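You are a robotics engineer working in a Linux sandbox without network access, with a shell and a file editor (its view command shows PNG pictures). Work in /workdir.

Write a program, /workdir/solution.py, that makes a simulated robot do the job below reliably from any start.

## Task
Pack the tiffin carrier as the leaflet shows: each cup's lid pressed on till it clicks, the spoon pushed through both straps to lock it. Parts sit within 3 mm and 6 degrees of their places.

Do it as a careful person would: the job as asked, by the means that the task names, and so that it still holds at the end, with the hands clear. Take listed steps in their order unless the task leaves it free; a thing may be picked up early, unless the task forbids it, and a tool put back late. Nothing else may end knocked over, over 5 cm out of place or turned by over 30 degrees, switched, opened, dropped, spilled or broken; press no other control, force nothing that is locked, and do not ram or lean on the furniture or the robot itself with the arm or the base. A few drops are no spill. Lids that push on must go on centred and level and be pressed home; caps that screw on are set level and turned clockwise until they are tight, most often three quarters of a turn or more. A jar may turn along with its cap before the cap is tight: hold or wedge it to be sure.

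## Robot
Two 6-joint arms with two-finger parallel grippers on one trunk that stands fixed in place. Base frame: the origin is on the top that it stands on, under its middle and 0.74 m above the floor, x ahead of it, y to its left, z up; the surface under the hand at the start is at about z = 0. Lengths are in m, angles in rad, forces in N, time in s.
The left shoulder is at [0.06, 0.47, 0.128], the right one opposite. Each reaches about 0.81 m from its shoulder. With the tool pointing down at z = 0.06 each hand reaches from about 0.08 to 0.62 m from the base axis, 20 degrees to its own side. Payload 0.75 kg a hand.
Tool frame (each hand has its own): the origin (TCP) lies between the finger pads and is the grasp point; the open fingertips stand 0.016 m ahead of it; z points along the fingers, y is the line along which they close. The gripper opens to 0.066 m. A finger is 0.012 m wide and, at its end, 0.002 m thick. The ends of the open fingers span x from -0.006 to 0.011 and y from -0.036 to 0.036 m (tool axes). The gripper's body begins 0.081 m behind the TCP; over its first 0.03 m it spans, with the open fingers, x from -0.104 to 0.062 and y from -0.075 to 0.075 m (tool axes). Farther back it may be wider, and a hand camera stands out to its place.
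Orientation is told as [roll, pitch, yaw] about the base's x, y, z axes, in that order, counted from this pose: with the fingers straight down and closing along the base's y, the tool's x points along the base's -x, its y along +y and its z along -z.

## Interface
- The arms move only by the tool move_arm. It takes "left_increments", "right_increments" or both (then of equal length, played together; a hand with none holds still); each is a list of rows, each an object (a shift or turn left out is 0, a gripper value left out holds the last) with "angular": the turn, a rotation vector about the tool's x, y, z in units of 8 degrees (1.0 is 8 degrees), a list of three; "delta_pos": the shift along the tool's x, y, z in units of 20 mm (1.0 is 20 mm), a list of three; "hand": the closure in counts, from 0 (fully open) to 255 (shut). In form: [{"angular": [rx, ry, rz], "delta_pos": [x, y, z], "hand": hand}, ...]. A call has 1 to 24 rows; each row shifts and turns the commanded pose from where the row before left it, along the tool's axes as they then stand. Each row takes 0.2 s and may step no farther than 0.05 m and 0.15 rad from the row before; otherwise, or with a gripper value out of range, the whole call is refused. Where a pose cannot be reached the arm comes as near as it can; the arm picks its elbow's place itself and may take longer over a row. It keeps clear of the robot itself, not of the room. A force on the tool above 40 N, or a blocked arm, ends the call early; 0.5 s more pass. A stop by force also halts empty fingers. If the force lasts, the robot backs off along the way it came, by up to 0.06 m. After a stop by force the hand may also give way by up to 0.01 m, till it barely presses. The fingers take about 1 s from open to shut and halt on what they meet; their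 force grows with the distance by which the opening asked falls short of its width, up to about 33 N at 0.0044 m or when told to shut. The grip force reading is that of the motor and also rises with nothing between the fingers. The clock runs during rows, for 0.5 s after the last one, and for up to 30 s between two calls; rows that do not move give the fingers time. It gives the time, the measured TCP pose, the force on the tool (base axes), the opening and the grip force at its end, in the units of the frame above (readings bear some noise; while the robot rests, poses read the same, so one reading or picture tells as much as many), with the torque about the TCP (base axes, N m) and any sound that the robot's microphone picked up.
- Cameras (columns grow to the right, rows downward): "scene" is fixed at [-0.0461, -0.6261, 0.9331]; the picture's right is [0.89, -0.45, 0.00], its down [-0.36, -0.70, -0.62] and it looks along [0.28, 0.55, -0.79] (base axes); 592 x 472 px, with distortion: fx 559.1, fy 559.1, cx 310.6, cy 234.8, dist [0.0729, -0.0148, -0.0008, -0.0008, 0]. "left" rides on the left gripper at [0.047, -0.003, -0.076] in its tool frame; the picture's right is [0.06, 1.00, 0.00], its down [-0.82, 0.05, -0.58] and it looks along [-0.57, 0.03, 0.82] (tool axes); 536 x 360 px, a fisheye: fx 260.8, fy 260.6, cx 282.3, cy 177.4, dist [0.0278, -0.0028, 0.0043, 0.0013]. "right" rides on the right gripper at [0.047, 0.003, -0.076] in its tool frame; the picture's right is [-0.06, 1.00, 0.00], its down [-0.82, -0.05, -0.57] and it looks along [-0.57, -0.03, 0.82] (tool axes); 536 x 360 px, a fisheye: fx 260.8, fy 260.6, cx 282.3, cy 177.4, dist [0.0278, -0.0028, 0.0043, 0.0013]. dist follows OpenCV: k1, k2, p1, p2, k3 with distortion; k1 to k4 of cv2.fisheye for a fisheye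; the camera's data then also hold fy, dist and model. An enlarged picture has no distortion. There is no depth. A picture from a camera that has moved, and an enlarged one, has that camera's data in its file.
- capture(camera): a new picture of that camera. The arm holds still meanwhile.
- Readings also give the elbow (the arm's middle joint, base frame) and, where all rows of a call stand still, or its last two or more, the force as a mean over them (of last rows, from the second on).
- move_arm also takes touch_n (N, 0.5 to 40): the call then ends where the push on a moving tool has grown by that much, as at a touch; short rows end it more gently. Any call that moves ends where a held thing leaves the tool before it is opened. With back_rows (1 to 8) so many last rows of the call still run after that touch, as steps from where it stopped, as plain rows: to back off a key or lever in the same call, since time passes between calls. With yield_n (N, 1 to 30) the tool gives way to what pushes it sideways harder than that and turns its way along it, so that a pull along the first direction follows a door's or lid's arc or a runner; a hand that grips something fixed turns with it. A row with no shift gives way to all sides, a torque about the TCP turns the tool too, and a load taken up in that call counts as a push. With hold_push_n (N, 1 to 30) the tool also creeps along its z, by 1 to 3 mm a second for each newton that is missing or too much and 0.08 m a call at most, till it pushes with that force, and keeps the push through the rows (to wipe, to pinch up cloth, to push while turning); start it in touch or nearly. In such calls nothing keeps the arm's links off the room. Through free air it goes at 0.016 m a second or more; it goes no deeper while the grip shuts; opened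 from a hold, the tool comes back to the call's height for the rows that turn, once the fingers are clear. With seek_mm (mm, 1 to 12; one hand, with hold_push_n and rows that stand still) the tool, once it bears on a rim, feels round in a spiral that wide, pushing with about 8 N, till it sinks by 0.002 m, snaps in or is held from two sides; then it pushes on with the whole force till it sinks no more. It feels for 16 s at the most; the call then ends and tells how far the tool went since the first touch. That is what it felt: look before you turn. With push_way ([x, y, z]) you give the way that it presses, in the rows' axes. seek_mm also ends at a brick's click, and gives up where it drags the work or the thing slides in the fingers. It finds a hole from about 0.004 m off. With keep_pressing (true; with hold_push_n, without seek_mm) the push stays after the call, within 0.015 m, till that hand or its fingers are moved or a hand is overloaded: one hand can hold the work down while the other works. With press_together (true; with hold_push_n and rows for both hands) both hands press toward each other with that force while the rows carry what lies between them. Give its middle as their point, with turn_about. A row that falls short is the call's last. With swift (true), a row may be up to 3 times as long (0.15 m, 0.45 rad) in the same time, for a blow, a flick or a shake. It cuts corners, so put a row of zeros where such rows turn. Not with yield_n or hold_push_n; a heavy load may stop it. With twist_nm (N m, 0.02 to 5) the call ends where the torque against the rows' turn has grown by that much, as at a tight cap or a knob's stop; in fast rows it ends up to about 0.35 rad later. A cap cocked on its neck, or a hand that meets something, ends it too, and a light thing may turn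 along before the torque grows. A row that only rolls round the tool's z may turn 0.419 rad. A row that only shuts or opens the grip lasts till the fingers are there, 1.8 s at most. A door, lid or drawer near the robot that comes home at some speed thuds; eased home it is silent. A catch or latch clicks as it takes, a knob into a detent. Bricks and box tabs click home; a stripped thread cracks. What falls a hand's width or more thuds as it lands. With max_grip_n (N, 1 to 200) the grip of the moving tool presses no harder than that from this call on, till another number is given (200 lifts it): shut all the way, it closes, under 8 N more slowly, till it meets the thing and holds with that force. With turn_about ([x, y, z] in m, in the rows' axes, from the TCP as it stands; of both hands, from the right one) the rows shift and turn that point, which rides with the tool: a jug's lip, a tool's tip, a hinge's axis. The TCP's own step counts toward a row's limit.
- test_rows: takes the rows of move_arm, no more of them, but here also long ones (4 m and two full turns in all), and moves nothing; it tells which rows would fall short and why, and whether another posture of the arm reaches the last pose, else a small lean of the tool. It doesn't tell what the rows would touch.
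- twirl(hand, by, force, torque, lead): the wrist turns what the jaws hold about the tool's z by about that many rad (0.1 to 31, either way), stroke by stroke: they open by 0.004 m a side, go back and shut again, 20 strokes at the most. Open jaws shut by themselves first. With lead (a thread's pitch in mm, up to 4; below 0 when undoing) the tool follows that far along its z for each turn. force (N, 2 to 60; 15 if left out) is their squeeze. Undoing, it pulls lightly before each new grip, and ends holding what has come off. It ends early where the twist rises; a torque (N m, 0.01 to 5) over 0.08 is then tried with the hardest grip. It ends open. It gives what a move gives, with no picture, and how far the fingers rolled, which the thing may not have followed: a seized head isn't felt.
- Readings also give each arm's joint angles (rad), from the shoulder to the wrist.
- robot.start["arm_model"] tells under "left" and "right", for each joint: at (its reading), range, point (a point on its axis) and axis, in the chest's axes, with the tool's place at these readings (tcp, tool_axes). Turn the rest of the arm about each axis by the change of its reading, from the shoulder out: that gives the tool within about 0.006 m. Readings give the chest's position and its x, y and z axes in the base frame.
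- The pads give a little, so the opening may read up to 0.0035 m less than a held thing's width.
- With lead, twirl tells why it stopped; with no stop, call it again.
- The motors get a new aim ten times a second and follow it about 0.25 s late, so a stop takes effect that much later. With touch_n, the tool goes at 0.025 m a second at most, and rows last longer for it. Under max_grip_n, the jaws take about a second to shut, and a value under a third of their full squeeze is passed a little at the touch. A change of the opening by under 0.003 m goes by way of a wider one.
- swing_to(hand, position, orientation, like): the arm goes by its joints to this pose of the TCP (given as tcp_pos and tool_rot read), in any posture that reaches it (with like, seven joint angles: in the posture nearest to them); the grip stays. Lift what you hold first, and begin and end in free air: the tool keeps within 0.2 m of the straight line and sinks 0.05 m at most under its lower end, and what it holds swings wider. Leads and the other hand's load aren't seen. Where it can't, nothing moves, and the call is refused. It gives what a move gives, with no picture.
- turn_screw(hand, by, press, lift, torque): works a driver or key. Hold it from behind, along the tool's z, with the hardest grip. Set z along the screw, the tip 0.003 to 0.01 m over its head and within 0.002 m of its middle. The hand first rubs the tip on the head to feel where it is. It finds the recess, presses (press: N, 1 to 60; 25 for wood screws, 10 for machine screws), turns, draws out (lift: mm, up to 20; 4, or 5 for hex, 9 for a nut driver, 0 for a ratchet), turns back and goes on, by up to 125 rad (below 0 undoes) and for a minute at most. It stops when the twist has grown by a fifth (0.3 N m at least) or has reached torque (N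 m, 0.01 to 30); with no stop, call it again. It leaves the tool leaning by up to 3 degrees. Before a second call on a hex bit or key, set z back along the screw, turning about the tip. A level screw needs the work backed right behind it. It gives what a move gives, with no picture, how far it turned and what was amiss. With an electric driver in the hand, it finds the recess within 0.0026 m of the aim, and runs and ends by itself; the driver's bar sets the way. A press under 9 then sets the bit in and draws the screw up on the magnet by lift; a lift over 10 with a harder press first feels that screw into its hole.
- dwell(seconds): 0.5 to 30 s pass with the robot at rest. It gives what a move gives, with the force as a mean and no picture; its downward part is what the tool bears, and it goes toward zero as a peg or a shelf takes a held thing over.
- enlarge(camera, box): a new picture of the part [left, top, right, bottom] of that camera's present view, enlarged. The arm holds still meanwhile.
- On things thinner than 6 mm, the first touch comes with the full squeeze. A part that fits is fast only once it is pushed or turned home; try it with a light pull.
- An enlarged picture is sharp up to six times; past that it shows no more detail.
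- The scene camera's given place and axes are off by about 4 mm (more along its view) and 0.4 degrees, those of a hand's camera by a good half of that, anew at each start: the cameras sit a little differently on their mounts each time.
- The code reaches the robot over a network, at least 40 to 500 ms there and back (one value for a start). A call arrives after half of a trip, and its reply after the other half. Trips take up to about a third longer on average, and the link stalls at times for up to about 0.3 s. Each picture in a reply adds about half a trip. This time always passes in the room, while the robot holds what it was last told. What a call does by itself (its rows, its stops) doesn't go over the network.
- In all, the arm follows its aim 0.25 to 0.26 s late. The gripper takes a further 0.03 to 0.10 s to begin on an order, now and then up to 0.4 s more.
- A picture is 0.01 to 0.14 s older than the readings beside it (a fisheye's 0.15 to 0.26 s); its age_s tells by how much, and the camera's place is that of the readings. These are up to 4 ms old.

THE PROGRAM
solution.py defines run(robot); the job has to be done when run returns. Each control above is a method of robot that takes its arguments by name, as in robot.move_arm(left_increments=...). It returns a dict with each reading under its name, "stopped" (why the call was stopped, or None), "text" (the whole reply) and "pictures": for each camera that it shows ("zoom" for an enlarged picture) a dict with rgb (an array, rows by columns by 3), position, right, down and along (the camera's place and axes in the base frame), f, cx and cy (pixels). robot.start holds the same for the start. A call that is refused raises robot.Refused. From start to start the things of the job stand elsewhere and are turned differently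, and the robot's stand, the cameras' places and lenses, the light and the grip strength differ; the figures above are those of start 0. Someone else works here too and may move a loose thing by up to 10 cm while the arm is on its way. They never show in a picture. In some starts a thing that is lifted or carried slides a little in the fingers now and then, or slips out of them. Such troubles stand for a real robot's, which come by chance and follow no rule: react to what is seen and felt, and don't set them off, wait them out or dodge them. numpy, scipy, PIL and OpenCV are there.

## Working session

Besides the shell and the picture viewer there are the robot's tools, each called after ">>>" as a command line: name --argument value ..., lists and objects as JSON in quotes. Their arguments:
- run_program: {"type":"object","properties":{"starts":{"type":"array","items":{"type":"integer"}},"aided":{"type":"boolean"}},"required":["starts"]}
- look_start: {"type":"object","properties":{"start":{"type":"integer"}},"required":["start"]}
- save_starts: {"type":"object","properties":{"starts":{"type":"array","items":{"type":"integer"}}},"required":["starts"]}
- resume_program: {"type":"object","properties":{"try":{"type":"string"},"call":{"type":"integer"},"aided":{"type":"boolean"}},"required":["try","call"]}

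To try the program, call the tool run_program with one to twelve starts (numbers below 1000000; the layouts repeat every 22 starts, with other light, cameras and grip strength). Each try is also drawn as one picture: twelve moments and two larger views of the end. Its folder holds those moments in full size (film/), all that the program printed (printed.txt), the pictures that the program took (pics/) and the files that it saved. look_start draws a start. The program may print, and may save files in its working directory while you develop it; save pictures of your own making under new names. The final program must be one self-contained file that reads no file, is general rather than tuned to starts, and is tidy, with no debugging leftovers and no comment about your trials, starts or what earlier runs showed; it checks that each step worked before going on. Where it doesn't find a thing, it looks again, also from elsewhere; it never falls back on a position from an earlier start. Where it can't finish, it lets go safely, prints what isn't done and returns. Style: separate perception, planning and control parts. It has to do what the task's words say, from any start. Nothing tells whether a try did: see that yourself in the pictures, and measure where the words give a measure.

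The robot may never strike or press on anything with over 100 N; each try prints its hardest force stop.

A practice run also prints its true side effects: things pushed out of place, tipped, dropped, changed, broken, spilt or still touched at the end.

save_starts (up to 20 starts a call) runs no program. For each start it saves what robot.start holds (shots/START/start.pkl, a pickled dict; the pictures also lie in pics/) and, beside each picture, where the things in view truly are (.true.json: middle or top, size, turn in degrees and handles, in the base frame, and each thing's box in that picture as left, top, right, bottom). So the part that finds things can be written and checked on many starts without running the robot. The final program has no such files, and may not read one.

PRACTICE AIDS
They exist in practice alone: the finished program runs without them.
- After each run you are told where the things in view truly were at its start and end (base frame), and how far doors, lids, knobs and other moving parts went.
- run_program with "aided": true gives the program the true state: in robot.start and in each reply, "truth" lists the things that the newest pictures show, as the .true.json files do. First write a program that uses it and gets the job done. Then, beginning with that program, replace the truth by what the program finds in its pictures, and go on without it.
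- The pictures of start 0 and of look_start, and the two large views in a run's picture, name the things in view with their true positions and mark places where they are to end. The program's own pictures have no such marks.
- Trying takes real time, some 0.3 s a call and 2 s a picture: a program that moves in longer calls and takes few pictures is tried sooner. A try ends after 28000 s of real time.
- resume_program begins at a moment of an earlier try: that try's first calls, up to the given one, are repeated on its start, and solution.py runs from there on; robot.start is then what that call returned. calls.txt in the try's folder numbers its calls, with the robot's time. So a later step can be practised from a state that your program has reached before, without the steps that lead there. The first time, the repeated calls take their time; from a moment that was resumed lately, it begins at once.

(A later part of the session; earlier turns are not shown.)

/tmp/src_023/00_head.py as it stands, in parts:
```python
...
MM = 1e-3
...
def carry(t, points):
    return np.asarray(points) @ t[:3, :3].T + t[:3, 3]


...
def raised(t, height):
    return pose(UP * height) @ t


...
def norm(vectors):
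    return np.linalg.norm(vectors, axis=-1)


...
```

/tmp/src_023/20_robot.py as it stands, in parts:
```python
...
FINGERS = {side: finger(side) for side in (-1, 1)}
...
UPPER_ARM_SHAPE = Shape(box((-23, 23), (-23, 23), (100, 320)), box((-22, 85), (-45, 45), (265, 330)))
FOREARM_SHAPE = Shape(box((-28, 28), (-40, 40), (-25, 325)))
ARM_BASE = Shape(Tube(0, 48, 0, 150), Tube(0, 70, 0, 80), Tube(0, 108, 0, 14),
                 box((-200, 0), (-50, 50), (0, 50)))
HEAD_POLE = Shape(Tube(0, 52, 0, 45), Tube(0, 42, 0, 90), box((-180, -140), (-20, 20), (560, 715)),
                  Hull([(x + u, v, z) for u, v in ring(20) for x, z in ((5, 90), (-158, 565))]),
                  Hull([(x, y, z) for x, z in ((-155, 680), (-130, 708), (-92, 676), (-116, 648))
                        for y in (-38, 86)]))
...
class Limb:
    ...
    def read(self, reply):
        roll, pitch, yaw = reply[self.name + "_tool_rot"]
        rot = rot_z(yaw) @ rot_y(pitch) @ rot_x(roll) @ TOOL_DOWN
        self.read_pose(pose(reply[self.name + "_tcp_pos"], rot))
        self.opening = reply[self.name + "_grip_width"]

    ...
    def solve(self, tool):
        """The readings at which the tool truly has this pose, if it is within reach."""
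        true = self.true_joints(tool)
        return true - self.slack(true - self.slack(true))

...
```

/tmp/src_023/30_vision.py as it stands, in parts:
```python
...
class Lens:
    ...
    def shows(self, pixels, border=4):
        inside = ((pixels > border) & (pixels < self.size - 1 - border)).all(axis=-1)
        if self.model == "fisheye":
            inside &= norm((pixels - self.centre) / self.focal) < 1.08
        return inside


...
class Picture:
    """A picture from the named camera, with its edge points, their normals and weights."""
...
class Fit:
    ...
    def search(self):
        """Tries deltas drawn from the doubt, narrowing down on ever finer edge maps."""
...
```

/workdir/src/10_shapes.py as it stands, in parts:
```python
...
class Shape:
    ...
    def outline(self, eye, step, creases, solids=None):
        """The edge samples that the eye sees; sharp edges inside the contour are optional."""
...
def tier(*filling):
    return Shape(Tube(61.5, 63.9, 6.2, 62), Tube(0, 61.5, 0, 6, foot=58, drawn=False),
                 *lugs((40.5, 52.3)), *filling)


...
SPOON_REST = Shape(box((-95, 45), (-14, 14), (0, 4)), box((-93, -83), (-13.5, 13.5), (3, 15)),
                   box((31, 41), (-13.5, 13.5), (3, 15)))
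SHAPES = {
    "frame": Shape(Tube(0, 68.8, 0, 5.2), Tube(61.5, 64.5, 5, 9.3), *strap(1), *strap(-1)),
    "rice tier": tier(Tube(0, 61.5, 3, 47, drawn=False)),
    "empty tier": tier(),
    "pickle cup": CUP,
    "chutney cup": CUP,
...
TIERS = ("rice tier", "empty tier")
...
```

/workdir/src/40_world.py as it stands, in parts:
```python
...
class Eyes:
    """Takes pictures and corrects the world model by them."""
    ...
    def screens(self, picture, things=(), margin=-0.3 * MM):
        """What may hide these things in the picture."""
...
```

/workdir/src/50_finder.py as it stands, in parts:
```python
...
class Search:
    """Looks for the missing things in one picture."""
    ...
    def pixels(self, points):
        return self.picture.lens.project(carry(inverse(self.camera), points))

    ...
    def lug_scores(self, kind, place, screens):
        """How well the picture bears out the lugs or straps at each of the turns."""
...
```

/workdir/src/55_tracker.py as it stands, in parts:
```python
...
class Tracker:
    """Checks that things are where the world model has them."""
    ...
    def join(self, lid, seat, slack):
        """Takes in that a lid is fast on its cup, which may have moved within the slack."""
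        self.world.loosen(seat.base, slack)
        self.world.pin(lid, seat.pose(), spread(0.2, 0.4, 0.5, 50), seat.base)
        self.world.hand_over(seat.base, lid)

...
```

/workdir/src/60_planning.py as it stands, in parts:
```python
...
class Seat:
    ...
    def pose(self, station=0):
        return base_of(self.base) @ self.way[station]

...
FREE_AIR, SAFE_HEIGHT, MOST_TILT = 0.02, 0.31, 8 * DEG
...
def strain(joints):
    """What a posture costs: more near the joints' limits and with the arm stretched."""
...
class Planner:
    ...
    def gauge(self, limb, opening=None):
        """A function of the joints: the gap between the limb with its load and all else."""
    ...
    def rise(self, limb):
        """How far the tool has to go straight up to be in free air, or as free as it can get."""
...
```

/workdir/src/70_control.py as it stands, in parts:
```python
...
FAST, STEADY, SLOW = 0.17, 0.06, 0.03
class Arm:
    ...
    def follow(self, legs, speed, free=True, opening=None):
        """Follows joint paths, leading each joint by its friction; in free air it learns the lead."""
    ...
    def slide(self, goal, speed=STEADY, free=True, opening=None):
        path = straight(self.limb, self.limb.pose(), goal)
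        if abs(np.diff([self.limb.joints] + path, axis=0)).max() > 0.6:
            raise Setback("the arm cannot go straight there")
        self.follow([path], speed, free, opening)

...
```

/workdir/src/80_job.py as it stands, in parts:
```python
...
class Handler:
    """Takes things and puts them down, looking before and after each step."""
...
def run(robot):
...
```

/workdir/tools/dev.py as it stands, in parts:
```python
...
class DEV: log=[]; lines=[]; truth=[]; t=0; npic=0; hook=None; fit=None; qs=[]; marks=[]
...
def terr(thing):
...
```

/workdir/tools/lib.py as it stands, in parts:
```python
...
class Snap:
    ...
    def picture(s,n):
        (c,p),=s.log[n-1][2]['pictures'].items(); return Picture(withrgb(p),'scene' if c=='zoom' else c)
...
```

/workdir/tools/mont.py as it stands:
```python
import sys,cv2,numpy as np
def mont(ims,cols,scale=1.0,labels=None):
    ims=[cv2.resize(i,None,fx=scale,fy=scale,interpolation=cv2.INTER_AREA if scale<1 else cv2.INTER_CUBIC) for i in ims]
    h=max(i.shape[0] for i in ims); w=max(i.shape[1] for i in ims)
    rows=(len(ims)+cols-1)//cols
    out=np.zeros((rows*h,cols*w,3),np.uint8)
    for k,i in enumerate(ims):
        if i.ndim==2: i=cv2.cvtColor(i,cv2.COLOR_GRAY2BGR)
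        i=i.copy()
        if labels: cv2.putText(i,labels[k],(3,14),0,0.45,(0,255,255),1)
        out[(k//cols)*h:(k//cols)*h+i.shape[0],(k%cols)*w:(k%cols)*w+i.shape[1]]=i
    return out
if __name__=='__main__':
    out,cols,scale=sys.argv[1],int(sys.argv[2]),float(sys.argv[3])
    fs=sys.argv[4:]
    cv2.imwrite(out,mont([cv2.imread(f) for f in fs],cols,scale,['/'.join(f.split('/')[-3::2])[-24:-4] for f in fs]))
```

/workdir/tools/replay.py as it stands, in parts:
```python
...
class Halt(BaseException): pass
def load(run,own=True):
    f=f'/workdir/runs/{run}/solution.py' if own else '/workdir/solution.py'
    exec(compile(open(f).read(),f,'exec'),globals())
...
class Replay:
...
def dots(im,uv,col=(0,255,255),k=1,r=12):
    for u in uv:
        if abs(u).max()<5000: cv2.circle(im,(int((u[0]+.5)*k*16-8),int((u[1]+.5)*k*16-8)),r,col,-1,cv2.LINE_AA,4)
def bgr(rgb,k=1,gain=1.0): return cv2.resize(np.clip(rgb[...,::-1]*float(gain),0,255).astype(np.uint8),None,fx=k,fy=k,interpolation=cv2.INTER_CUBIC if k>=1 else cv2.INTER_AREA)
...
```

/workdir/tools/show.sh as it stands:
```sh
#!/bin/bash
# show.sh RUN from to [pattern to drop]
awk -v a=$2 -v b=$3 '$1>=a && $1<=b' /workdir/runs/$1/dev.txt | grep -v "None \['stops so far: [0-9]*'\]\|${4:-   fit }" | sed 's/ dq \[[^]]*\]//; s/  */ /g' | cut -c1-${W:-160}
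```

```bash
cd /workdir; export OMP_NUM_THREADS=1 OPENBLAS_NUM_THREADS=1; cat > exp/r18.py <<'E'
exec(open('/workdir/tools/replay.py').read())
import io,contextlib
name=sys.argv[1]; load(name); ims=[]; labels=[]; out=[]
_c=Tracker.check_lugs
def c(s,picture,tier):
    S=Search(s.eyes,picture); sc=S.lug_scores(tier.kind,tier.pose(),s.eyes.screens(picture,[tier]))
    out.append('%d %s %s'%(len(DEV.log),terr(tier),np.round(np.roll(sc,20)[:41:2],1).tolist()))
    px=S.pixels(carry(tier.pose(),tier.shape.skin)); px=px[picture.lens.shows(px)]; c0=(px.min(0)+px.max(0))/2; h=np.ptp(px,axis=0).max()*.58; size=640; k=size/2/h
    im=cv2.warpAffine(picture.rgb,np.c_[np.eye(2)*k,size/2-c0*k],(size,size),flags=cv2.INTER_CUBIC); im=bgr(im,1,min(3,220/np.percentile(im,99)))
    dots(im,(S.pixels(s.eyes.outline(picture,tier)[0][:,0])-c0)*k+size/2,(0,255,255),1,16); ims.append(im); labels.append(str(len(DEV.log)))
    return _c(s,picture,tier)
Tracker.check_lugs=c
with contextlib.redirect_stdout(io.StringIO()):
    try: run(Replay(name,int(sys.argv[2])))
    except Halt: pass
print('\n'.join(out)); cv2.imwrite('/tmp/a.png',mont(ims,min(3,len(ims)),1,labels))
E
python3 exp/r18.py 025_start146 92;  W=170 tools/show.sh 025_start146 85 125 'fit \|see frame\|see .* cup\|see lid\|see cover\|see empty\| mv ' | head -30
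```

```text
77 err [-1.6 -8.9  0. ] yaw 21.8 tilt 0.0/0 [-0.8999999761581421, -1.899999976158142, -1.600000023841858, 0.0, 0.10000000149011612, 2.700000047683716, -0.10000000149011612, -2.0, -1.600000023841858, 0.4000000059604645, 2.200000047683716, 0.30000001192092896, 0.10000000149011612, -1.0, -0.20000000298023224, -0.4000000059604645, -0.8999999761581421, -0.800000011920929, -0.4000000059604645, -0.4000000059604645, -1.0]
88 err [-1.4 -7.8  3.4] yaw 26.2 tilt 0.5/1 [-0.0, -0.6000000238418579, 0.0, -0.20000000298023224, 0.0, 0.0, 0.0, 0.0, -0.10000000149011612, 0.8999999761581421, -0.30000001192092896, -0.10000000149011612, -0.10000000149011612, -0.6000000238418579, -0.6000000238418579, -0.20000000298023224, 0.6000000238418579, 0.6000000238418579, -2.0, -1.600000023841858, -1.100000023841858]
 88 137 see rice tier True n 156 q s83/s83 sur 12 [2.5 2.9 1.6] [-0.2 -0.8 2.6] err [-1.4 -7.8 3.4] yaw 26.2 tilt 0.5/1
 90 137 see rice tier True n 104 171 q l83/l93/s82/s81 sur 14 1 [-1. 0.1 -0. ] [ 0.8 1.2 -0.9] err [-2.1 -8.1 3.3] yaw 25.3 tilt 1.1/1
 90 137 AT rice tier True [ 3.1 28.6 242.4] [ 1. -0.5 1.8] 
 93 141 see rice tier True n 118 183 q l89/l84/s77/s76 sur 3 1 [-0. -0.3 -0.3] [-0.2 0.2 0. ] err [-2.1 -8.6 2.9] yaw 25.4 tilt 0.9/1
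 93 141 AT rice tier True [ -0.7 28. 203.9] [ 0.9 0.1 -0.1] 
 96 143 see rice tier True n 123 194 q l93/l94/s79/s80 sur 1 1 [-0. -0.1 -0.1] [-0.1 0.1 -0.1] err [-1.5 -9.1 3.4] yaw 25.2 tilt 0.4/1
 96 143 AT rice tier True [ -0.4 28.3 206.4] [ 0.4 -0.1 -0.2] 
 99 146 see rice tier True n 114 185 q l93/s90 sur 0 0 [ 7. 10.2 1.1] [11.2 -7.9 1.2] err [-1.7 -8. 2.2] yaw 27.4 tilt 13.4/13
 99 146 AT rice tier True [ 10.2 26.3 181.1] [ -2.5 -13.2 0.6] 
102 150 see rice tier True n 142 122 q l70/l95/s94/s96 sur 14 6 [-1.4 1.7 -1.2] [1. 1.8 0.3] err [-1.9 -8.3 3.1] yaw 26.2 tilt 2.6/3
102 150 AT rice tier True [ 0.1 31.1 205.1] [ 2.6 -0.5 0.7] 
105 153 see rice tier True n 135 150 q l91/l94/s86/s86 sur 0 0 [-0. 0. -0.] [-0. 0.1 0.4] err [-2.2 -8.4 3.5] yaw 26.9 tilt 0.5/1
105 153 AT rice tier True [ -0.8 28.9 206.5] [ 0.5 -0.2 0.5] 
108 156 see rice tier True n 134 171 q l93/l94/s78/s82 sur 1 2 [-0.3 -0.2 -0.2] [-0.1 0.2 0.1] err [-2.2 -8.4 3.6] yaw 26.8 tilt 0.5/1
108 156 AT rice tier True [ -0.9 28.9 176.6] [0.5 0. 0.3] 
111 159 see rice tier True n 134 137 q l94/l97/s87/s88 sur 1 0 [-0.1 0. -0.1] [ 0. 0.2 -0. ] err [-1.8 -8.5 3.7] yaw 27.0 tilt 0.5/1
111 159 AT rice tier True [ 1.5 -7.5 172.7] [ 0.5 -0.2 0.5] 
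114 163 see rice tier True n 134 187 q l97/l97/s78/s79 sur 1 1 [ 0. -0.3 0.2] [-0.1 -0.1 -0.1] err [-2. -8.7 3.3] yaw 27.3 tilt 0.3/0
114 163 AT rice tier True [ -1. 27.9 177.3] [ 0.1 0.2 -0.2] 
118 167 see rice tier True n 136 153 q l95/l98/s81/s83 sur 0 0 [-0. 0.1 -0.1] [0. 0.1 0. ] err [-2.1 -8.7 4.6] yaw 27.4 tilt 0.3/0
118 167 AT rice tier True [ -0.9 -0.3 172.6] [ 0.3 0. -0.1] 
122 171 see rice tier True n 134 160 q l94/l94/s83/s81 sur 0 0 [-0.1 -0. -0.1] [ 0. 0.1 -0.1] err [-2.5 -8.7 4.3] yaw 26.6 tilt 0.3/1
122 171 AT rice tier True [ 1.6 1.2 162.3] [ 0.3 -0.1 0.1] 
125 173 see rice tier True n 133 171 q l94/l94/s78/s80 sur 0 0 [-0. -0.1 -0. ] [-0. 0. -0.] err [-1.7 -8.6 4.7] yaw 27.3 tilt 0.3/0
125 173 AT rice tier True [ 1.6 1.4 150.7] [ 0.3 -0.1 -0.2] 
```

View /tmp/a.png

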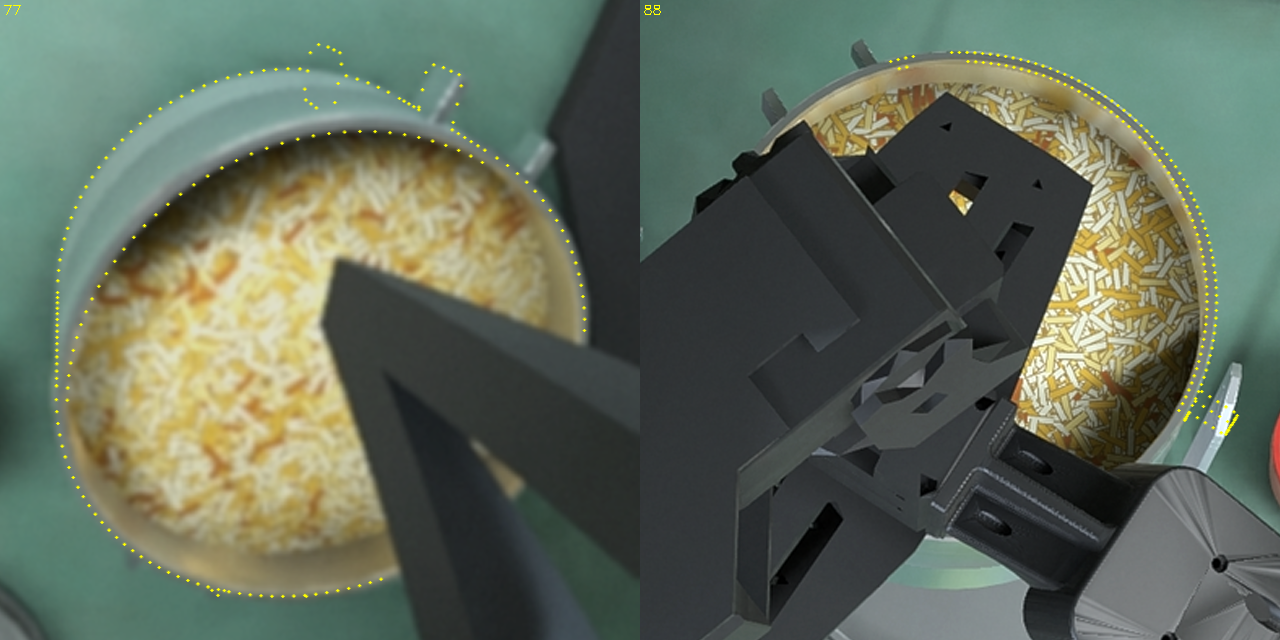

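```bash
cd /workdir; export OMP_NUM_THREADS=1 OPENBLAS_NUM_THREADS=1; sed -n '/^class Picture/,/^def mosaic/p;/^class EdgeMap/,/^def placed/p' src/30*.py; mkdir -p /tmp/lug; cat > exp/r19.py <<'E'
# stores every picture in which a tier that is being handled is measured, with poses and true yaw error
exec(open('/workdir/tools/replay.py').read())
import io,contextlib,re
name=sys.argv[1]; load(name); out=[]; K={'n':0}
_f=Handler.fill
def f(s,seat,thing):
    if thing.kind=='chutney cup': raise Halt()
    K['t']=thing; K['n']+=1; return _f(s,seat,thing)
Handler.fill=f
_p=Picture.__init__
def p(s,data,*a): _p(s,data,*a); s.data=data
Picture.__init__=p
_m=Eyes.measure; seen=set()
def m(s,pictures,thing,*a):
    r=_m(s,pictures,thing,*a)
    if thing is K.get('t') and thing.kind in TIERS:
        e=re.search(r'yaw (\S+)',terr(thing))
        for pic in pictures:
            if not hasattr(pic,'done'):
                pic.done=1; w=s.world; ix={id(v):k for k,v in [*SHAPES.items(),*[(n,globals()[n]) for n in 'PALM UPPER_ARM_SHAPE FOREARM_SHAPE ARM_BASE HEAD_POLE SPOON_REST'.split()],*FINGERS.items()]}
                out.append(dict(job=K['n'],call=len(DEV.log),kind=thing.kind,pose=thing.pose(),held=isinstance(thing.bearer,Limb),seated=isinstance(thing.bearer,Thing),err=e and float(e[1]),cam=pic.camera,campose=w.cameras[pic.camera].pose(),data={k:v for k,v in pic.data.items() if k!='rgb'},screens=[(ix[id(a)],b,c) for a,b,c in s.screens(pic,[thing])]))
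    return r
Eyes.measure=m
with contextlib.redirect_stdout(io.StringIO()):
    try: run(Replay(name))
    except Halt: pass
pickle.dump(out,open(f'/tmp/lug/{name}.pkl','wb')); print(name,len(out),end='; ')
E
(ls runs | grep '^02[45]' | sort -r | nohup xargs -P2 -n1 python3 exp/r19.py > /tmp/lug.log 2>&1 &) ; grep -n 'SETBACK\|== plan\|== stroke' runs/025_start138/dev.txt | tail -12 | cut -c1-150;  W=170 tools/show.sh 025_start138 725 760 'fit \|see frame\|see .* cup\|see cover\|see empty' | head -30
```

```text
class Picture:
    """A picture from the named camera, with its edge points, their normals and weights."""

    def __init__(self, data, camera):
        self.camera, self.rgb = camera, data["rgb"]
        self.lens, self.read_pose = Lens(data), camera_pose(data)
        smooth = cv2.GaussianBlur(self.rgb.astype(np.float32), (0, 0), 0.9)
        gx, gy = cv2.Scharr(smooth, -1, 1, 0) / 32, cv2.Scharr(smooth, -1, 0, 1) / 32
        xx, xy, yy = ((a * b).sum(axis=2) for a, b in ((gx, gx), (gx, gy), (gy, gy)))
        slope = np.sqrt((xx + yy + np.hypot(xx - yy, 2 * xy)) / 2)
        grain = max(0.3, np.percentile(slope[slope > 0][::7], 35))
        rows, columns = np.nonzero(slope > 2 * grain)
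        angles = np.arctan2(2 * xy[rows, columns], (xx - yy)[rows, columns]) / 2
        spots, normals = np.c_[columns, rows], np.c_[np.cos(angles), np.sin(angles)]
        here = slope[rows, columns]
        far_back, back, ahead, far_ahead = (sample(slope, spots + normals * d) for d in (-3, -1, 1, 3))
        weights = np.minimum(1, (here - np.minimum(far_back, far_ahead)) / (4 * grain))
        keep = (here > back) & (here >= ahead) & (weights > 0.35)
        offsets = (ahead - back)[keep] / (2 * (2 * here - ahead - back)[keep])
        self.normals, self.weights = normals[keep], weights[keep]
        self.spots = spots[keep] + self.normals * offsets[:, None]
        self.tree = cKDTree(self.spots)


def mosaic(tiles):
class EdgeMap:
    """A grid that tells how well an edge of each direction is borne out at each place."""

    BINS = 12

    def __init__(self, spots, normals, weights, low, high, cell):
        self.low, self.cell = low, cell
        self.size = np.maximum(2, ((high - low) / cell).astype(int) + 2)
        inside = np.flatnonzero(((spots > low) & (spots < high)).all(axis=1))
        inside = inside[np.argsort(weights[inside])]
        u, v = ((spots[inside] - low) / cell + 0.5).astype(int).T
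        grid = np.zeros((self.BINS, self.size[1], self.size[0]), np.float32)
        grid[self.bin_of(normals[inside]), v, u] = weights[inside]
        self.grid = np.maximum(grid, 0.7 * np.maximum(np.roll(grid, 1, 0), np.roll(grid, -1, 0)))
        for layer in self.grid:
            layer[:] = np.minimum(1, 2.1 * cv2.GaussianBlur(layer, (0, 0), 0.9))
            layer -= 0.7 * cv2.blur(layer, (13, 13))
            layer[[0, -1]] = layer[:, [0, -1]] = 0

    def bin_of(self, normals):
        turns = np.arctan2(normals[..., 1], normals[..., 0]) / np.pi
        return np.rint(turns * self.BINS).astype(int) % self.BINS

    def support(self, spots, normals):
        cells = np.clip(((spots - self.low) / self.cell + 0.5).astype(np.int32), 0, self.size - 1)
        return self.grid[self.bin_of(normals), cells[..., 1], cells[..., 0]]

    def sweep(self, offsets, normals):
        """The mean support of a flat template, for its origin in every cell."""
        total = np.zeros(self.grid.shape[1:], np.float32)
        height, width = total.shape
        for (u, v), k in zip(np.rint(offsets / self.cell).astype(int), self.bin_of(normals)):
            if abs(u) < width and abs(v) < height:
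                total[max(0, -v):height - max(0, v), max(0, -u):width - max(0, u)] += \
                    self.grid[k, max(0, v):height + min(0, v), max(0, u):width + min(0, u)]
        return total / len(offsets)


# ======================================================================================
# Perception: fitting outlines
# ======================================================================================

def placed(samples, place):
715:518   815 == plan chutney cup at [508.  54.] by left cost 1.6/0.8 w 3 lean -12 cpu 0
781:563   885 == plan chutney cup at [462. -43.] by left cost 3.4/1.6 w 3 lean -24 cpu 0
847:602   945 == plan lid at [ 440. -175.] by right cost 5.0/2.5 w 12 lean 38 cpu 0
921:650  1030 == plan lid at [ 353. -250.] by right cost 3.6/0.0 w 12 lean -0 RELAY [180. -40.] cpu 1
956:686  1086 == plan lid at [179. -39.] by left cost 0.5/0.0 w 12 lean 0 cpu 0
1024:730  1161 == plan lid at [ 725. -172.] by right cost 9.0/3.0 w 12 lean -45 cpu 1
1043:752  1210 ** SETBACK the arm stopped in row 4 (right hand): the force on the tool passed its limit at 40 N (the readings are from after the stop)
1048:758  1216 ** SETBACK the arm stopped in row 3 (right hand): the force on the tool passed its limit at 40 N (the readings are from after the stop)
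1053:764  1221 ** SETBACK the arm stopped in row 3 (right hand): the force on the tool passed its limit at 40 N (the readings are from after the stop)
1058:770  1227 ** SETBACK the arm stopped in row 4 (right hand): the force on the tool passed its limit at 40 N (the readings are from after the stop)
1061:773  1230 ** SETBACK the arm stopped in row 4 (right hand): the force on the tool passed its limit at 40 N (the readings are from after the stop)
1064:776  1234 ** SETBACK the arm stopped in row 4 (right hand): the force on the tool passed its limit at 40 N (the readings are from after the stop)
725 1156 press [-0. -0. -2.] off [ 0. -0.2 -0.4 -4.6 -2.4 -0.5] F [2.3, -6.0, 10.4]
727 1159 grip 20.0 -> 19.5 0.0
728 1161 mv l [203 109 220] miss [ 0.5 -1. -1.1] F [0.3, -4.3, -0.1]
730 1161 see lid True n 166 120 q l86/l89/s72/s74 sur 3 1 [ 0.2 -0.1 -0.6] [-0.1 -0.1 -0. ] err [ 5.2 -6.6 55.4] tilt 0.7/0
730 1161 see lid True n 88 132 q l88/l86/s79/s79 sur 1 0 [ 0.1 0. -0. ] [ 0. -0. -0.1] err [ 5. -5.3 55.5] tilt 0.4/0
730 1161 AT lid True [-0.4 -0.5 -0.9] [-0.3 0.4 -0. ] 
730 1161 == plan lid at [ 725. -172.] by right cost 9.0/3.0 w 12 lean -45 cpu 1
731 1166 mv l [203 109 241] miss [-0.2 -0.3 0.3] F [1.7, -3.2, 1.6]
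734 1174 mv l [297 469 311] miss [-2.6 -0.6 0.8] F [-3.1, -1.4, -5.6]
738 1186 mv r [ 658 -192 299] miss [ -0.7 0.5 -10.2] F [-16.9, -10.5, -13.2]
740 1191 mv r [ 670 -186 94] miss [-1.5 -0.1 -2.7] F [-8.8, -5.2, -3.3]
741 1193 grip 66.0 -> 66.0 0.0
742 1193 see lid True n 86 q r75/r75 sur 2 [ 0.1 0.1 -0. ] [-0. 0. -0.] err [ 7.7 -9.9 -0. ] tilt 0.0/0
743 1196 mv r [ 718 -174 55] miss [-1. -0.6 1.1] F [-22.1, -12.2, -2.9]
744 1196 see lid True n 168 q r72/r73 sur 2 [-0.2 -0. 0. ] [-0. 0. 0.] err [ 7.5 -9.9 0. ] tilt 0.0/0
745 1199 mv r [ 719 -172 28] miss [-0.6 1.6 -2.1] F [6.1, 4.1, -1.3]
746 1200 mv r [ 719 -172 27] miss [-0.2 0.9 0.1] F [10.1, 5.9, -0.3]
747 1202 grip 0.0 -> 12.4 22.3
748 1205 mv r [ 719 -172 84] miss [ 0.7 -0.1 -5.1] F [20.9, 10.8, -0.1]
749 1205 see lid True n 131 q r83/r83 sur 2 [-2.2 0.7 0.4] [-0.1 0.5 0.1] err [ 6.4 -10. 1.1] tilt 0.9/0
750 1208 mv r [ 720 -171 113] miss [0.4 0.2 9.1] F [-8.5, -4.3, -1.3]
752 1210 !! move_arm stopped in row 4 (right hand): the force on the tool passed its limit at 40 N (the readings are from after the stop); the commanded pose is now the m
752 1210 ** SETBACK the arm stopped in row 4 (right hand): the force on the tool passed its limit at 40 N (the readings are from after the stop); the commanded pose is no
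753 1211 grip 0.0 -> 12.4 22.1
755 1211 see lid True n 130 q r86/r87 sur 0 [ 0.1 -0. -0. ] [-0.3 -0. -0.1] err [ 6.4 -9.9 1.2] tilt 1.7/2
756 1211 see lid True n 130 q r89/r90 sur 0 [ 0. -0. -0.] [-0.1 -0. -0. ] err [ 6.5 -9.8 1.1] tilt 1.7/2
758 1216 !! move_arm stopped in row 3 (right hand): the force on the tool passed its limit at 40 N (the readings are from after the stop); the commanded pose is now the m
758 1216 ** SETBACK the arm stopped in row 3 (right hand): the force on the tool passed its limit at 40 N (the readings are from after the stop); the commanded pose is no
759 1217 grip 0.0 -> 12.4 21.6
```

```bash
cd /workdir; python3 - <<'E'
import pickle,numpy as np
s,l=pickle.load(open('runs/025_start138/log.pkl','rb'))
for i in [*range(737,741),*range(746,765),*range(770,783)]:
    n,k,d=l[i]
    if n in('move_arm','swing_to') and 'left_increments' not in k and k.get('hand')!='left':
        rows=k.get('right_increments',[])
        print(i+1,n[:2],np.round(d['right_joint angles'],2)[[0,1,3,5]],np.round(d['right_tcp_pos'],3),d['right_force'],len(rows),np.round([r.get('delta_pos',[0,0,0]) for r in rows[:4]],1).tolist() if d['stopped'] else np.round(k.get('position',[]),3))
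E
grep -h '== plan lid at \[ *[67][0-9][0-9]' runs/02[1-5]*/dev.txt | cut -c10-100 | sort | tail -12
```

```text
738 sw [0.49 0.6  0.68 1.  ] [ 0.651 -0.183  0.3  ] [-16.9, -10.5, -13.2] 0 [ 0.648 -0.184  0.322]
740 mo [0.49 0.72 1.12 0.54] [ 0.664 -0.177  0.095] [-8.8, -5.2, -3.3] 17 []
741 mo [0.49 0.72 1.12 0.54] [ 0.664 -0.178  0.095] [-2.7, -1.7, -1.1] 1 []
747 mo [0.47 1.02 0.76 0.59] [ 0.713 -0.164  0.03 ] [-12.2, -6.6, -0.2] 1 []
748 mo [0.47 0.98 0.65 0.74] [ 0.714 -0.164  0.085] [20.9, 10.8, -0.1] 10 []
750 mo [0.47 0.97 0.57 0.81] [ 0.714 -0.164  0.115] [-8.5, -4.3, -1.3] 6 []
751 sw [0.47 0.98 0.57 0.82] [ 0.714 -0.164  0.115] [20.8, 10.0, 3.3] 0 [ 0.715 -0.163  0.14 ]
752 mo [0.47 0.93 0.58 0.82] [ 0.713 -0.165  0.145] [-14.9, -7.7, -0.6] 15 [[-1.0, 0.0, -1.1], [-0.8, 0.0, -0.9], [-1.0, 0.1, -1.1], [-1.3, 0.1, -1.2]]
753 mo [0.47 0.93 0.58 0.82] [ 0.713 -0.165  0.145] [-13.5, -7.9, -0.1] 1 []
757 sw [0.47 0.92 0.57 0.83] [ 0.713 -0.166  0.149] [-24.5, -13.3, -6.8] 0 [ 0.714 -0.164  0.171]
758 mo [0.47 0.9  0.59 0.83] [ 0.711 -0.167  0.163] [-32.4, -16.7, -6.4] 15 [[-1.1, 0.0, -1.2], [-0.8, 0.0, -0.9], [-1.0, 0.1, -1.1], [-1.3, 0.1, -1.2]]
759 mo [0.47 0.9  0.59 0.83] [ 0.711 -0.167  0.164] [-30.1, -16.0, -6.1] 1 []
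763 sw [0.47 0.89 0.57 0.84] [ 0.711 -0.167  0.171] [-26.9, -14.4, -6.8] 0 [ 0.711 -0.167  0.19 ]
764 mo [0.47 0.86 0.58 0.84] [ 0.709 -0.169  0.192] [-31.4, -16.8, -8.6] 15 [[-1.1, 0.0, -1.2], [-0.7, 0.0, -0.7], [-0.9, 0.1, -0.9], [-1.1, 0.1, -1.0]]
765 mo [0.47 0.86 0.57 0.84] [ 0.709 -0.168  0.191] [-26.1, -13.4, -6.1] 1 []
772 sw [0.48 0.84 0.56 0.87] [ 0.701 -0.162  0.207] [-27.4, -15.5, -9.1] 0 [ 0.7   -0.161  0.224]
773 mo [0.5  0.82 0.6  0.87] [ 0.692 -0.152  0.206] [-30.3, -16.9, -9.7] 24 [[-0.2, -0.0, -0.3], [-0.2, 0.7, -0.7], [0.5, 1.2, -0.2], [0.6, 1.5, -0.3]]
775 sw [0.49 0.82 0.57 0.88] [ 0.692 -0.153  0.214] [-26.7, -15.4, -10.0] 0 [ 0.692 -0.152  0.231]
776 mo [0.51 0.8  0.61 0.88] [ 0.682 -0.144  0.213] [-27.6, -15.6, -7.1] 24 [[-0.2, -0.0, -0.3], [-0.2, 0.7, -0.7], [0.5, 1.1, -0.2], [0.6, 1.4, -0.2]]
777 mo [0.51 0.91 0.99 0.37] [ 0.69  -0.142  0.041] [7.6, 5.5, -2.7] 20 []
778 sw [0.51 0.91 0.99 0.37] [ 0.69  -0.142  0.041] [-9.8, -7.2, -1.5] 0 [ 0.694 -0.14   0.065]
779 mo [0.51 0.91 0.99 0.37] [ 0.691 -0.142  0.042] [3.7, 2.7, -0.3] 1 []
780 mo [0.51 0.86 0.96 0.45] [ 0.69  -0.142  0.079] [10.8, 6.3, 1.1] 8 []
781 sw [0.51 0.86 0.96 0.45] [ 0.69  -0.143  0.078] [-8.6, -4.3, -3.7] 0 [ 0.693 -0.141  0.103]
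782 mo [-0.22  0.48  0.81  1.16] [ 0.65  -0.616  0.296] [30.1, -6.2, 11.2] 24 []
783 mo [-1.58  0.21  1.02  1.89] [ 0.059 -0.878  0.309] [1.0, -17.9, 12.8] 24 []
 == plan lid at [ 720. -175.] by right cost 7.4/3.0 w 12 lean -45 cpu 0
 == plan lid at [ 720. -175.] by right cost 7.4/3.0 w 12 lean -45 cpu 0
 == plan lid at [ 720. -175.] by right cost 7.4/3.0 w 12 lean -45 cpu 0
 == plan lid at [ 720. -175.] by right cost 7.4/3.0 w 12 lean -45 cpu 0
 == plan lid at [ 720. -175.] by right cost 7.4/3.0 w 12 lean -45 cpu 0
 == plan lid at [ 725. -155.] by right cost 11.9/3.6 w 12 lean -54 RELAY [180.  40.] cpu 1
 == plan lid at [ 725. -172.] by right cost 9.0/3.0 w 12 lean -45 cpu 1
 == plan lid at [ 728. -147.] by right cost 10.1/3.3 w 12 lean -50 RELAY [180.  40.] cpu 1
 == plan lid at [ 735. -145.] by right cost 8.8/3.0 w 12 lean -45 cpu 0
 == plan lid at [ 735. -146.] by right cost 9.4/3.3 w 12 lean -50 RELAY [180.  40.] cpu 1
 == plan lid at [631. -31.] by right cost 8.1/3.0 w 12 lean -45 RELAY [260.  -0.] cpu 1
 == plan lid at [672. -56.] by right cost 15.3/3.6 w 12 lean -54 RELAY [180.  40.] cpu 1
```

```bash
cd /workdir; python3 - <<'E'
import pickle,numpy as np,glob
for f in sorted(glob.glob('runs/0[12]*/log.pkl'))[30:]:
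    try: s,l=pickle.load(open(f,'rb'))
    except Exception: continue
    last=s; low=[]
    for i,(n,k,d) in enumerate(l):
        if 'left_joint angles' not in d: continue
        if n=='swing_to':
            h=k['hand']; a,b=last[h+'_joint angles'][3],d[h+'_joint angles'][3]
            if d['stopped'] or b-a>.2: print(f[5:-8],i+1,'swing',a,b,str(d['stopped'])[:90])
        if n=='move_arm':
            h='left' if 'left_increments' in k else 'right'; a,b=last[h+'_joint angles'][3],d[h+'_joint angles'][3]
            if a<.66 and (b>a+.1 or d['stopped']): low.append('%.2f%s'%(a,'!' if d['stopped'] and 'force' in d['stopped'] else ''))
        last=d
    if low and f>'runs/021': print(f[5:-8],*low[:12])
E
cat /tmp/lug.log
```

```text
021_start67 0.46 0.64 0.63 0.65 0.61 0.65 0.53 0.49 0.52 0.48 0.37 0.30
021_start68 0.61 0.56 0.65 0.54 0.57 0.52 0.50 0.59 0.55 0.61 0.60 0.61
021_start71 0.56 0.57 0.53 0.63 0.48 0.64 0.54 0.50 0.65 0.59 0.51 0.58
021_start72 0.50 0.62 0.56 0.52 0.56 0.52 0.56 0.54 0.54
021_start73 0.48 0.49 0.58 0.53 0.59 0.54 0.51 0.60 0.55 0.49 0.62 0.61
021_start80 3 swing 0.084 1.086 None
021_start80 0.49 0.65 0.58 0.50 0.64 0.50 0.47 0.55! 0.47 0.63 0.62
021_start82 0.56 0.45 0.55 0.49 0.57 0.54 0.64 0.47
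021_start84 0.57 0.58 0.56 0.54 0.58 0.52 0.62 0.60
022_start11 3 swing 0.286 1.089 None
022_start11 0.53 0.52
022_start8 0.57 0.64
023_start102 0.63 0.64 0.63 0.61 0.50
023_start107 0.60 0.61
023_start93 0.63 0.66 0.62
023_start94 0.61 0.64 0.63 0.64
023_start96 3 swing 0.265 1.094 None
023_start96 0.62 0.63 0.58 0.63 0.56
024_start110 0.46 0.64 0.63 0.61 0.64
024_start111 0.56 0.62 0.59 0.65 0.58 0.65 0.66 0.61 0.59 0.66 0.65 0.62
024_start115 0.59 0.62 0.63 0.64 0.63 0.63 0.55 0.59 0.61
024_start116 0.58 0.65
024_start117 0.55 0.66 0.66 0.47 0.63
024_start118 0.58 0.59 0.56 0.64
024_start121 0.65
024_start124 0.64 0.64 0.64 0.59 0.66 0.59 0.61
024_start126 0.64 0.54 0.62 0.62 0.63 0.65
024_start127 0.61 0.58 0.60 0.62 0.58 0.62 0.61 0.59 0.60 0.56 0.65 0.64
024_start128 0.58 0.65 0.63
024_start129 0.57 0.61 0.65 0.62 0.62 0.65 0.64 0.60
025_start133 0.39 0.65 0.64 0.58 0.65 0.63 0.30 0.63 0.62 0.65 0.59 0.61
025_start135 0.64 0.65 0.61
025_start137 0.63 0.59 0.59 0.64 0.63 0.56 0.61 0.62 0.63
025_start138 0.61 0.65 0.66 0.64 0.64 0.63 0.57! 0.57! 0.57! 0.56! 0.56! 0.57!
025_start140 0.62 0.61 0.61 0.60
025_start141 0.66 0.64 0.58
025_start143 0.41 0.62 0.66 0.60
025_start144 0.60 0.63
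025_start145 0.58 0.59 0.65 0.56 0.58 0.57
025_start146 0.63 0.63 0.61 0.64 0.63 0.65 0.52 0.65 0.64
025_start147 0.61 0.59 0.61 0.65
025_start153 0.60 0.58
```

```bash
cd /workdir; cat > /tmp/e.py <<'E'
import sys; sys.path.insert(0,'tools'); from sub import sub
sub('60','''def straight(limb,''','''def bent(joints, elbow):
    """The posture drawn up and in until the elbow has that bend; a stretched arm feels forces that are not there."""
    return joints + max(0, elbow - joints[2]) * np.array([0, -0.75, 1, 0, -0.25, 0])


def straight(limb,''')
sub('60','''        """How far the tool has to go straight up to be in free air, or as free as it can get."""
        gap, gaps = self.gauge(limb), []
        for height in np.arange(13) * FREE_AIR:
            joints = limb.solve(raised(limb.pose(), height))
            if gaps and (gaps[-1] > 1.1 * FREE_AIR or np.isinf(strain(joints))):
                break
            gaps.append(gap(joints))
        return np.argmax(gaps) * FREE_AIR
''','''        """The joint path on which the tool goes up until it is in free air, or as free as it can get."""
        gap, path = self.gauge(limb), [limb.joints]
        while len(path) < 25 and gap(path[-1]) < 1.4 * FREE_AIR:
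            joints = bent(limb.solve(raised(limb.pose(path[-1]), 10 * MM)), min(0.7, limb.joints[2]))
            if np.isinf(strain(bent(joints, 0.7))):
                break
            path.append(joints)
        return path[1:1 + np.argmax([gap(joints) for joints in path])]
''')
sub('60','''            return joints - np.eye(6)[1] * min(0.5, (1 - share) * shift[2] / norm(outward))
''','''            joints = bent(joints, 0.85)
            lacking = max(0, tool[2, 3] + shift[2] - limb.pose(joints)[2, 3])
            return joints - np.eye(6)[1] * min(0.5, lacking / norm(outward))
''')
sub('70','''            joints = joints + (1.1 - joints[2]) * np.array([0, -0.75, 1, 0, -0.25, 0])
''','''            joints = bent(joints, 1.1)
''')
sub('80','''        rise = self.planner.rise(limb)
        if rise:
            self.arms[limb].slide(raised(limb.pose(), rise))
''','''        path = self.planner.rise(limb)
        if path:
            self.arms[limb].follow([path], STEADY)
''')
E
python3 /tmp/e.py; W=150 tools/show.sh 025_start140 640 735 'fit \|see frame\|see .* cup\|see cover\|see empty\|see lid\|!!' | head -70
```

```text
641 778 AT lid True [-0. -0.2 0.7] [-0. 0.1 -0. ] 
642 780 press [-0. -0. -4.] off [ 0.2 -0.7 -0.1 -0.1 1.8 2.7] F [1.1, -0.7, 6.4]
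645 781 AT lid True [-0.4 -0.4 -0.1] [-0.2 0. -0. ] 
646 783 press [-0. -0. -2.] off [ 0.2 -0.6 -0.4 -3.3 2.3 4.2] F [3.3, -3.1, 9.5]
648 785 grip 20.0 -> 20.4 0.1
649 787 mv l [420 260 222] miss [ 0.3 -0.1 0.5] F [2.9, -2.3, 1.8]
651 787 AT lid True [-0.3 -0.2 -0.2] [-1.2 0.2 -0. ] 
651 787 == plan lid NONE cpu 0
651 787 == stroke [681.1 -41.1] [553.6 85.6] yaw -130 cpu 19
651 787 == plan spoon at [507. -3.] by right cost 3.3/2.5 w 13 lean -38 RELAY [518. 12.] cpu 0
653 813 mv l [300 469 310] miss [-0.4 -1. -0. ] F [2.3, -0.8, 0.7]
657 823 mv r [ 502 -117 306] miss [ 2.6 1.6 -2.6] F [20.4, 10.4, 13.5]
659 828 mv r [ 511 -113 93] miss [ 1.2 -1.2 -3.2] F [-3.8, -2.4, -3.9]
660 828 grip 66.0 -> 66.1 0.1
661 828 see spoon True n 119 q r93/r93 sur 3 [ 0.2 -0.3 -0.1] [-0. -0. 0.] err [ 6.7 -0.8 0.9] yaw 0.3 tilt 2.2/0
662 831 mv r [509 -70 53] miss [-0. -0.6 0.2] F [6.7, 3.1, 0.8]
663 831 see spoon True n 184 q r91/r91 sur 1 [-0. 0. -0.] [ 0. -0. 0.] err [ 6.7 -0.8 0.9] yaw 0.3 tilt 2.2/0
664 833 mv r [506 -71 28] miss [-1.3 -1.5 -1.1] F [-12.5, -7.4, -3.3]
665 835 mv r [508 -69 28] miss [0.3 0.1 2.6] F [2.4, 0.4, -0.6]
666 836 mv r [507 -70 25] miss [-0.3 -0.4 -0.9] F [2.9, 1.6, -1.2]
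667 837 grip 0.0 -> 11.8 24.8
668 839 mv r [507 -69 66] miss [0.1 0.7 0.7] F [1.7, 0.6, -1.7]
669 839 see spoon True n 148 q r89/r91 sur 3 [1.9 2.7 0.3] [ 1.2 -1.7 -2.2] err [ 7.2 1.5 -0.2] yaw 0.3 tilt 1.6/2
671 844 mv r [ 604 -162 155] miss [1.6 1. 5.2] F [10.6, 4.9, 3.4]
673 844 see spoon True n 156 186 q r79/r85/s80/s89 sur 3 7 [-0.1 -0.2 -0.8] [-0.8 -0.2 -0.2] err [ 8.6 1.6 -1.7] yaw 0.6 tilt 7.6/7
673 844 AT spoon True [ 27.6 188.8 108. ] [ -0.6 0.4 -10.6] tip [468.5 85.8 120. ]
674 846 ** SETBACK the arm stopped in row 7 (right hand): the held thing left the tool; the commanded pose is now the measured one
675 847 grip 0.0 -> 0.0 19.6
675 847 ** SETBACK it has slipped out of the fingers
676 847 == plan spoon at [693. -96.] by right cost 3.7/2.5 w 13 lean -38 RELAY [518. 12.] cpu 0
678 850 mv r [ 614 -170 98] miss [ 0. 1.2 -2.1] F [4.6, 3.8, -1.3]
679 852 grip 66.0 -> 65.5 0.1
680 852 see spoon True n 133 q r95/r97 sur 5 [ 1.2 0.6 -4.4] [-1. 0.8 -0. ] err [6.1 2.1 0.6] yaw 0.5 tilt 1.7/1
681 856 mv r [ 644 -141 43] miss [-1.8 -0.3 -1.9] F [-14.4, -6.8, -3.7]
682 856 see spoon True n 201 q r96/r97 sur 3 [ 0.5 0.5 -0.7] [ 0.1 -0.2 0.1] err [6.6 2.5 0.4] yaw 0.6 tilt 1.5/1
683 858 mv r [ 645 -141 18] miss [-1.9 -0.8 -2.9] F [-14.1, -6.4, -2.9]
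684 859 mv r [ 647 -140 18] miss [0.3 0. 0.4] F [-3.0, -1.4, -1.8]
685 860 press [-0. -0. -2.] off [ 0. 0.1 -0.8 -1.8 1.3 3.4] F [-4.6, -1.8, 7.8]
686 861 grip 0.0 -> 11.2 24.9
687 863 ** SETBACK the arm stopped in row 7 (right hand): the held thing left the tool; the commanded pose is now the measured one
688 864 grip 0.0 -> 0.0 19.7
688 864 ** SETBACK it has slipped out of the fingers
690 864 == plan spoon at [702. -89.] by right cost 3.8/2.5 w 13 lean -37 RELAY [518. 12.] cpu 0
691 867 mv r [ 650 -137 88] miss [ 2.3 1.7 12.4] F [-1.3, -0.6, -1.9]
693 870 mv r [ 619 -160 98] miss [ 0.4 0.1 -1.7] F [6.0, 3.0, -1.5]
694 872 grip 66.0 -> 66.1 0.1
695 872 see spoon True n 135 q r87/r90 sur 1 [ 2.3 0.8 -2.9] [ 0.1 -0.3 0.1] err [3.9 0.7 3.9] yaw 0.6 tilt 0.4/1
696 874 mv r [ 652 -131 44] miss [-1.6 0.4 -1.4] F [-16.8, -8.1, -2.6]
697 874 see spoon True n 201 q r92/r97 sur 7 [ 1.8 0.8 -2.9] [-0.4 0.5 -0.1] err [5.5 1.4 1.4] yaw 0.5 tilt 1.0/1
698 876 mv r [ 657 -130 43] miss [1.6 0.7 0. ] F [10.5, 5.7, -1.1]
699 878 mv r [ 654 -130 19] miss [-1.4 0.2 -1.6] F [-0.8, 0.3, -1.5]
700 879 mv r [ 654 -130 17] miss [-0.9 0.9 -0.3] F [-12.2, -5.3, -2.5]
701 880 mv r [ 656 -130 18] miss [0.7 0.1 0.2] F [-3.0, -1.1, -1.6]
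702 881 press [-0. -0. -2.] off [-0.1 -0.4 -1. -0.6 -0.4 -3.8] F [2.5, 1.5, 7.6]
703 882 grip 0.0 -> 10.9 24.7
704 884 mv r [ 653 -128 55] miss [ 1.2 -1.5 -2.1] F [22.6, 11.6, 1.0]
705 884 see spoon True n 207 q r64/r77 sur 8 [-1.5 3. -4.1] [-0.6 2.8 -0.6] err [ 2.5 -1.7 -1.4] yaw 0.8 tilt 3.6/6
707 888 ** SETBACK the arm stopped in row 10 (right hand): the held thing left the tool; the commanded pose is now the measured one
708 889 grip 0.0 -> 0.0 19.4
708 889 ** SETBACK it has slipped out of the fingers
710 889 == plan spoon at [671. -59.] by right cost 2.8/2.5 w 13 lean -38 RELAY [518. 12.] cpu 0
712 893 mv r [ 575 -112 103] miss [0.5 0.1 2.5] F [1.7, -0.4, -1.4]
713 894 grip 66.0 -> 66.1 0.0
714 894 see spoon True n 129 q r91/r95 sur 5 [ 5.8 2.2 -8.7] [ 0. -0.2 0.1] err [ 5.7 0.9 -3.1] yaw -0.0 tilt 0.3/180
715 897 mv r [619 -90 45] miss [-0.2 -1.2 0.1] F [-10.7, -8.1, -2.3]
716 897 see spoon True n 205 q r97/r97 sur 2 [ 2. 0.9 -2.3] [ 0.3 -0.2 0. ] err [ 8.1 1.7 -5.6] yaw -0.1 tilt 0.5/180
717 899 mv r [621 -88 42] miss [-0.2 0.3 -0.6] F [6.0, 5.4, 0.0]
718 900 mv r [622 -87 20] miss [ 1.1 1.4 -0.8] F [4.3, 3.3, -0.6]
719 902 mv r [621 -88 17] miss [ 0.4 0.5 -0.2] F [15.9, 11.7, -0.1]
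720 903 press [-0. -0. -2.] off [-0. 0.8 -0.2 5.5 -2.5 0.6] F [-4.9, -2.2, 6.5]
```

```bash
cd /workdir; W=150 tools/show.sh 025_start144 715 812 'fit \|see frame\|see .* cup\|see cover\|see empty\|see lid\|!!\|grip 66\| mv ' | head -70
```

```text
717 1109 AT cover True [-0.4 0.5 -0.8] [-0.4 0.3 0.1] 
717 1109 == plan spoon at [524. 20.] by right cost 8.8/2.5 w 13 lean -38 RELAY [300. -0.] cpu 2
727 1138 see spoon True n 122 q r70/r87 sur 29 [ 0.3 -6.5 -0.2] [-0. -0.1 -1.3] err [10.9 -7.9 1.8] yaw -0.9 tilt 2.9/0
729 1141 see spoon True n 237 q r94/r94 sur 4 [ 0.3 -0.2 -0. ] [-0. -0.2 0.2] err [11.2 -8.1 1.8] yaw -0.7 tilt 2.7/0
732 1147 grip 0.0 -> 0.0 25.4
733 1149 grip 32.0 -> 32.0 0.2
733 1149 ** SETBACK the fingers missed it
733 1149 == plan spoon at [524. 13.] by right cost 8.1/1.9 w 13 lean -28 RELAY [300. -0.] cpu 2
738 1159 see spoon True n 127 q r85/r88 sur 12 [-5.4 6.4 0.6] [2.9 0.5 0.5] err [12. -8.7 -3.7] yaw -0.1 tilt 4.3/9
740 1162 see spoon True n 176 q r86/r88 sur 5 [-0.1 1.4 0.6] [ 2.2 -0.4 -0.1] err [12. -7.2 -3. ] yaw -0.2 tilt 5.9/9
742 1167 ** SETBACK the arm stopped in row 1 (right hand): the held thing left the tool; the commanded pose is now the measured one
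742 1167 == plan spoon at [520. 21.] by right cost 8.1/1.9 w 13 lean -33 RELAY [300. -0.] cpu 2
747 1178 see spoon True n 130 q r94 sur 0 [-18.4 3.5 0.5] [ 0.4 -0.8 13.9] err [12.5 -8.3 -1.7] yaw -1.3 tilt 5.8/9
749 1181 see spoon True n 233 q r90/r94 sur 5 [-0.2 0.3 0.4] [ 0.5 -0.1 0.4] err [12.3 -8. -1.3] yaw -0.9 tilt 6.2/9
752 1187 grip 0.0 -> 0.0 26.3
753 1189 grip 32.0 -> 32.0 0.0
753 1189 ** SETBACK the fingers missed it
753 1189 == plan spoon at [501. 24.] by right cost 11.3/1.9 w 13 lean -34 RELAY [300. -0.] cpu 2
758 1199 see spoon True n 131 q r77 sur 0 [-11.6 -1.1 -1.7] [-3. -1.4 0.7] err [ 16.5 -13.6 13. ] yaw -1.0 tilt 2.9/1
760 1203 see spoon True n 250 q r66/r61 sur 4 [ 0.1 -1.5 0.5] [-0.1 -0. 0.1] err [ 16.7 -15.2 13.5] yaw -0.9 tilt 2.8/1
766 1214 grip 0.0 -> 0.0 25.3
767 1215 grip 32.0 -> 32.0 0.1
767 1215 ** SETBACK the fingers missed it
767 1215 == plan spoon at [490. 21.] by right cost 9.7/1.9 w 13 lean -31 RELAY [300. -0.] cpu 2
772 1225 see spoon True n 137 q r78 sur 0 [-1.5 1.5 -3.4] [-3.1 -1.7 0.1] err [ 15.5 -14. 10.2] yaw -0.7 tilt 0.8/1
774 1229 see spoon True n 193 q r83/r78 sur 6 [-0. 0. -2.2] [-0.7 -0.5 0.1] err [ 15.4 -14. 7.9] yaw -0.6 tilt 1.6/1
778 1236 grip 0.0 -> 0.0 25.7
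779 1238 grip 32.0 -> 32.0 0.0
779 1238 ** SETBACK the fingers missed it
779 1238 == plan spoon at [488. 22.] by right cost 10.2/1.9 w 13 lean -26 RELAY [300. -0.] cpu 2
784 1248 see spoon True n 141 q r93/r88 sur 4 [-0.8 3.3 -2.7] [-0.4 0.2 -0. ] err [ 14.6 -10.8 5.2] yaw -0.7 tilt 2.0/1
786 1251 see spoon True n 252 q r89/r89 sur 3 [-0.4 0.8 -1.2] [ 0.3 -0.1 0.1] err [ 14.2 -10. 4. ] yaw -0.6 tilt 1.7/1
790 1259 grip 0.0 -> 10.4 32.9
792 1261 see spoon True n 195 q r84/r93 sur 13 [-1.3 7.9 -3.1] [ 3. -7. -0.7] err [13.3 -7.5 1.8] yaw -0.3 tilt 7.3/8
795 1271 ** SETBACK the arm stopped in row 14 (right hand): the held thing left the tool; the commanded pose is now the measured one
796 1272 grip 0.0 -> 0.0 25.6
796 1272 ** SETBACK it has slipped out of the fingers
797 1272 == plan spoon at [307. 40.] by left cost 1.4/0.0 w 13 lean -0 cpu 0
805 1294 see spoon True n 153 q l92/l89 sur 5 [-3.4 2.8 -0.9] [-0.4 0.9 0. ] err [10.8 -1. 1.9] yaw -0.6 tilt 0.9/180
807 1298 see spoon True n 203 q l88/l85 sur 1 [ 0. 0.2 -1.6] [ 0.1 -0.1 0. ] err [10.8 -0.8 0.3] yaw -0.6 tilt 0.8/180
```

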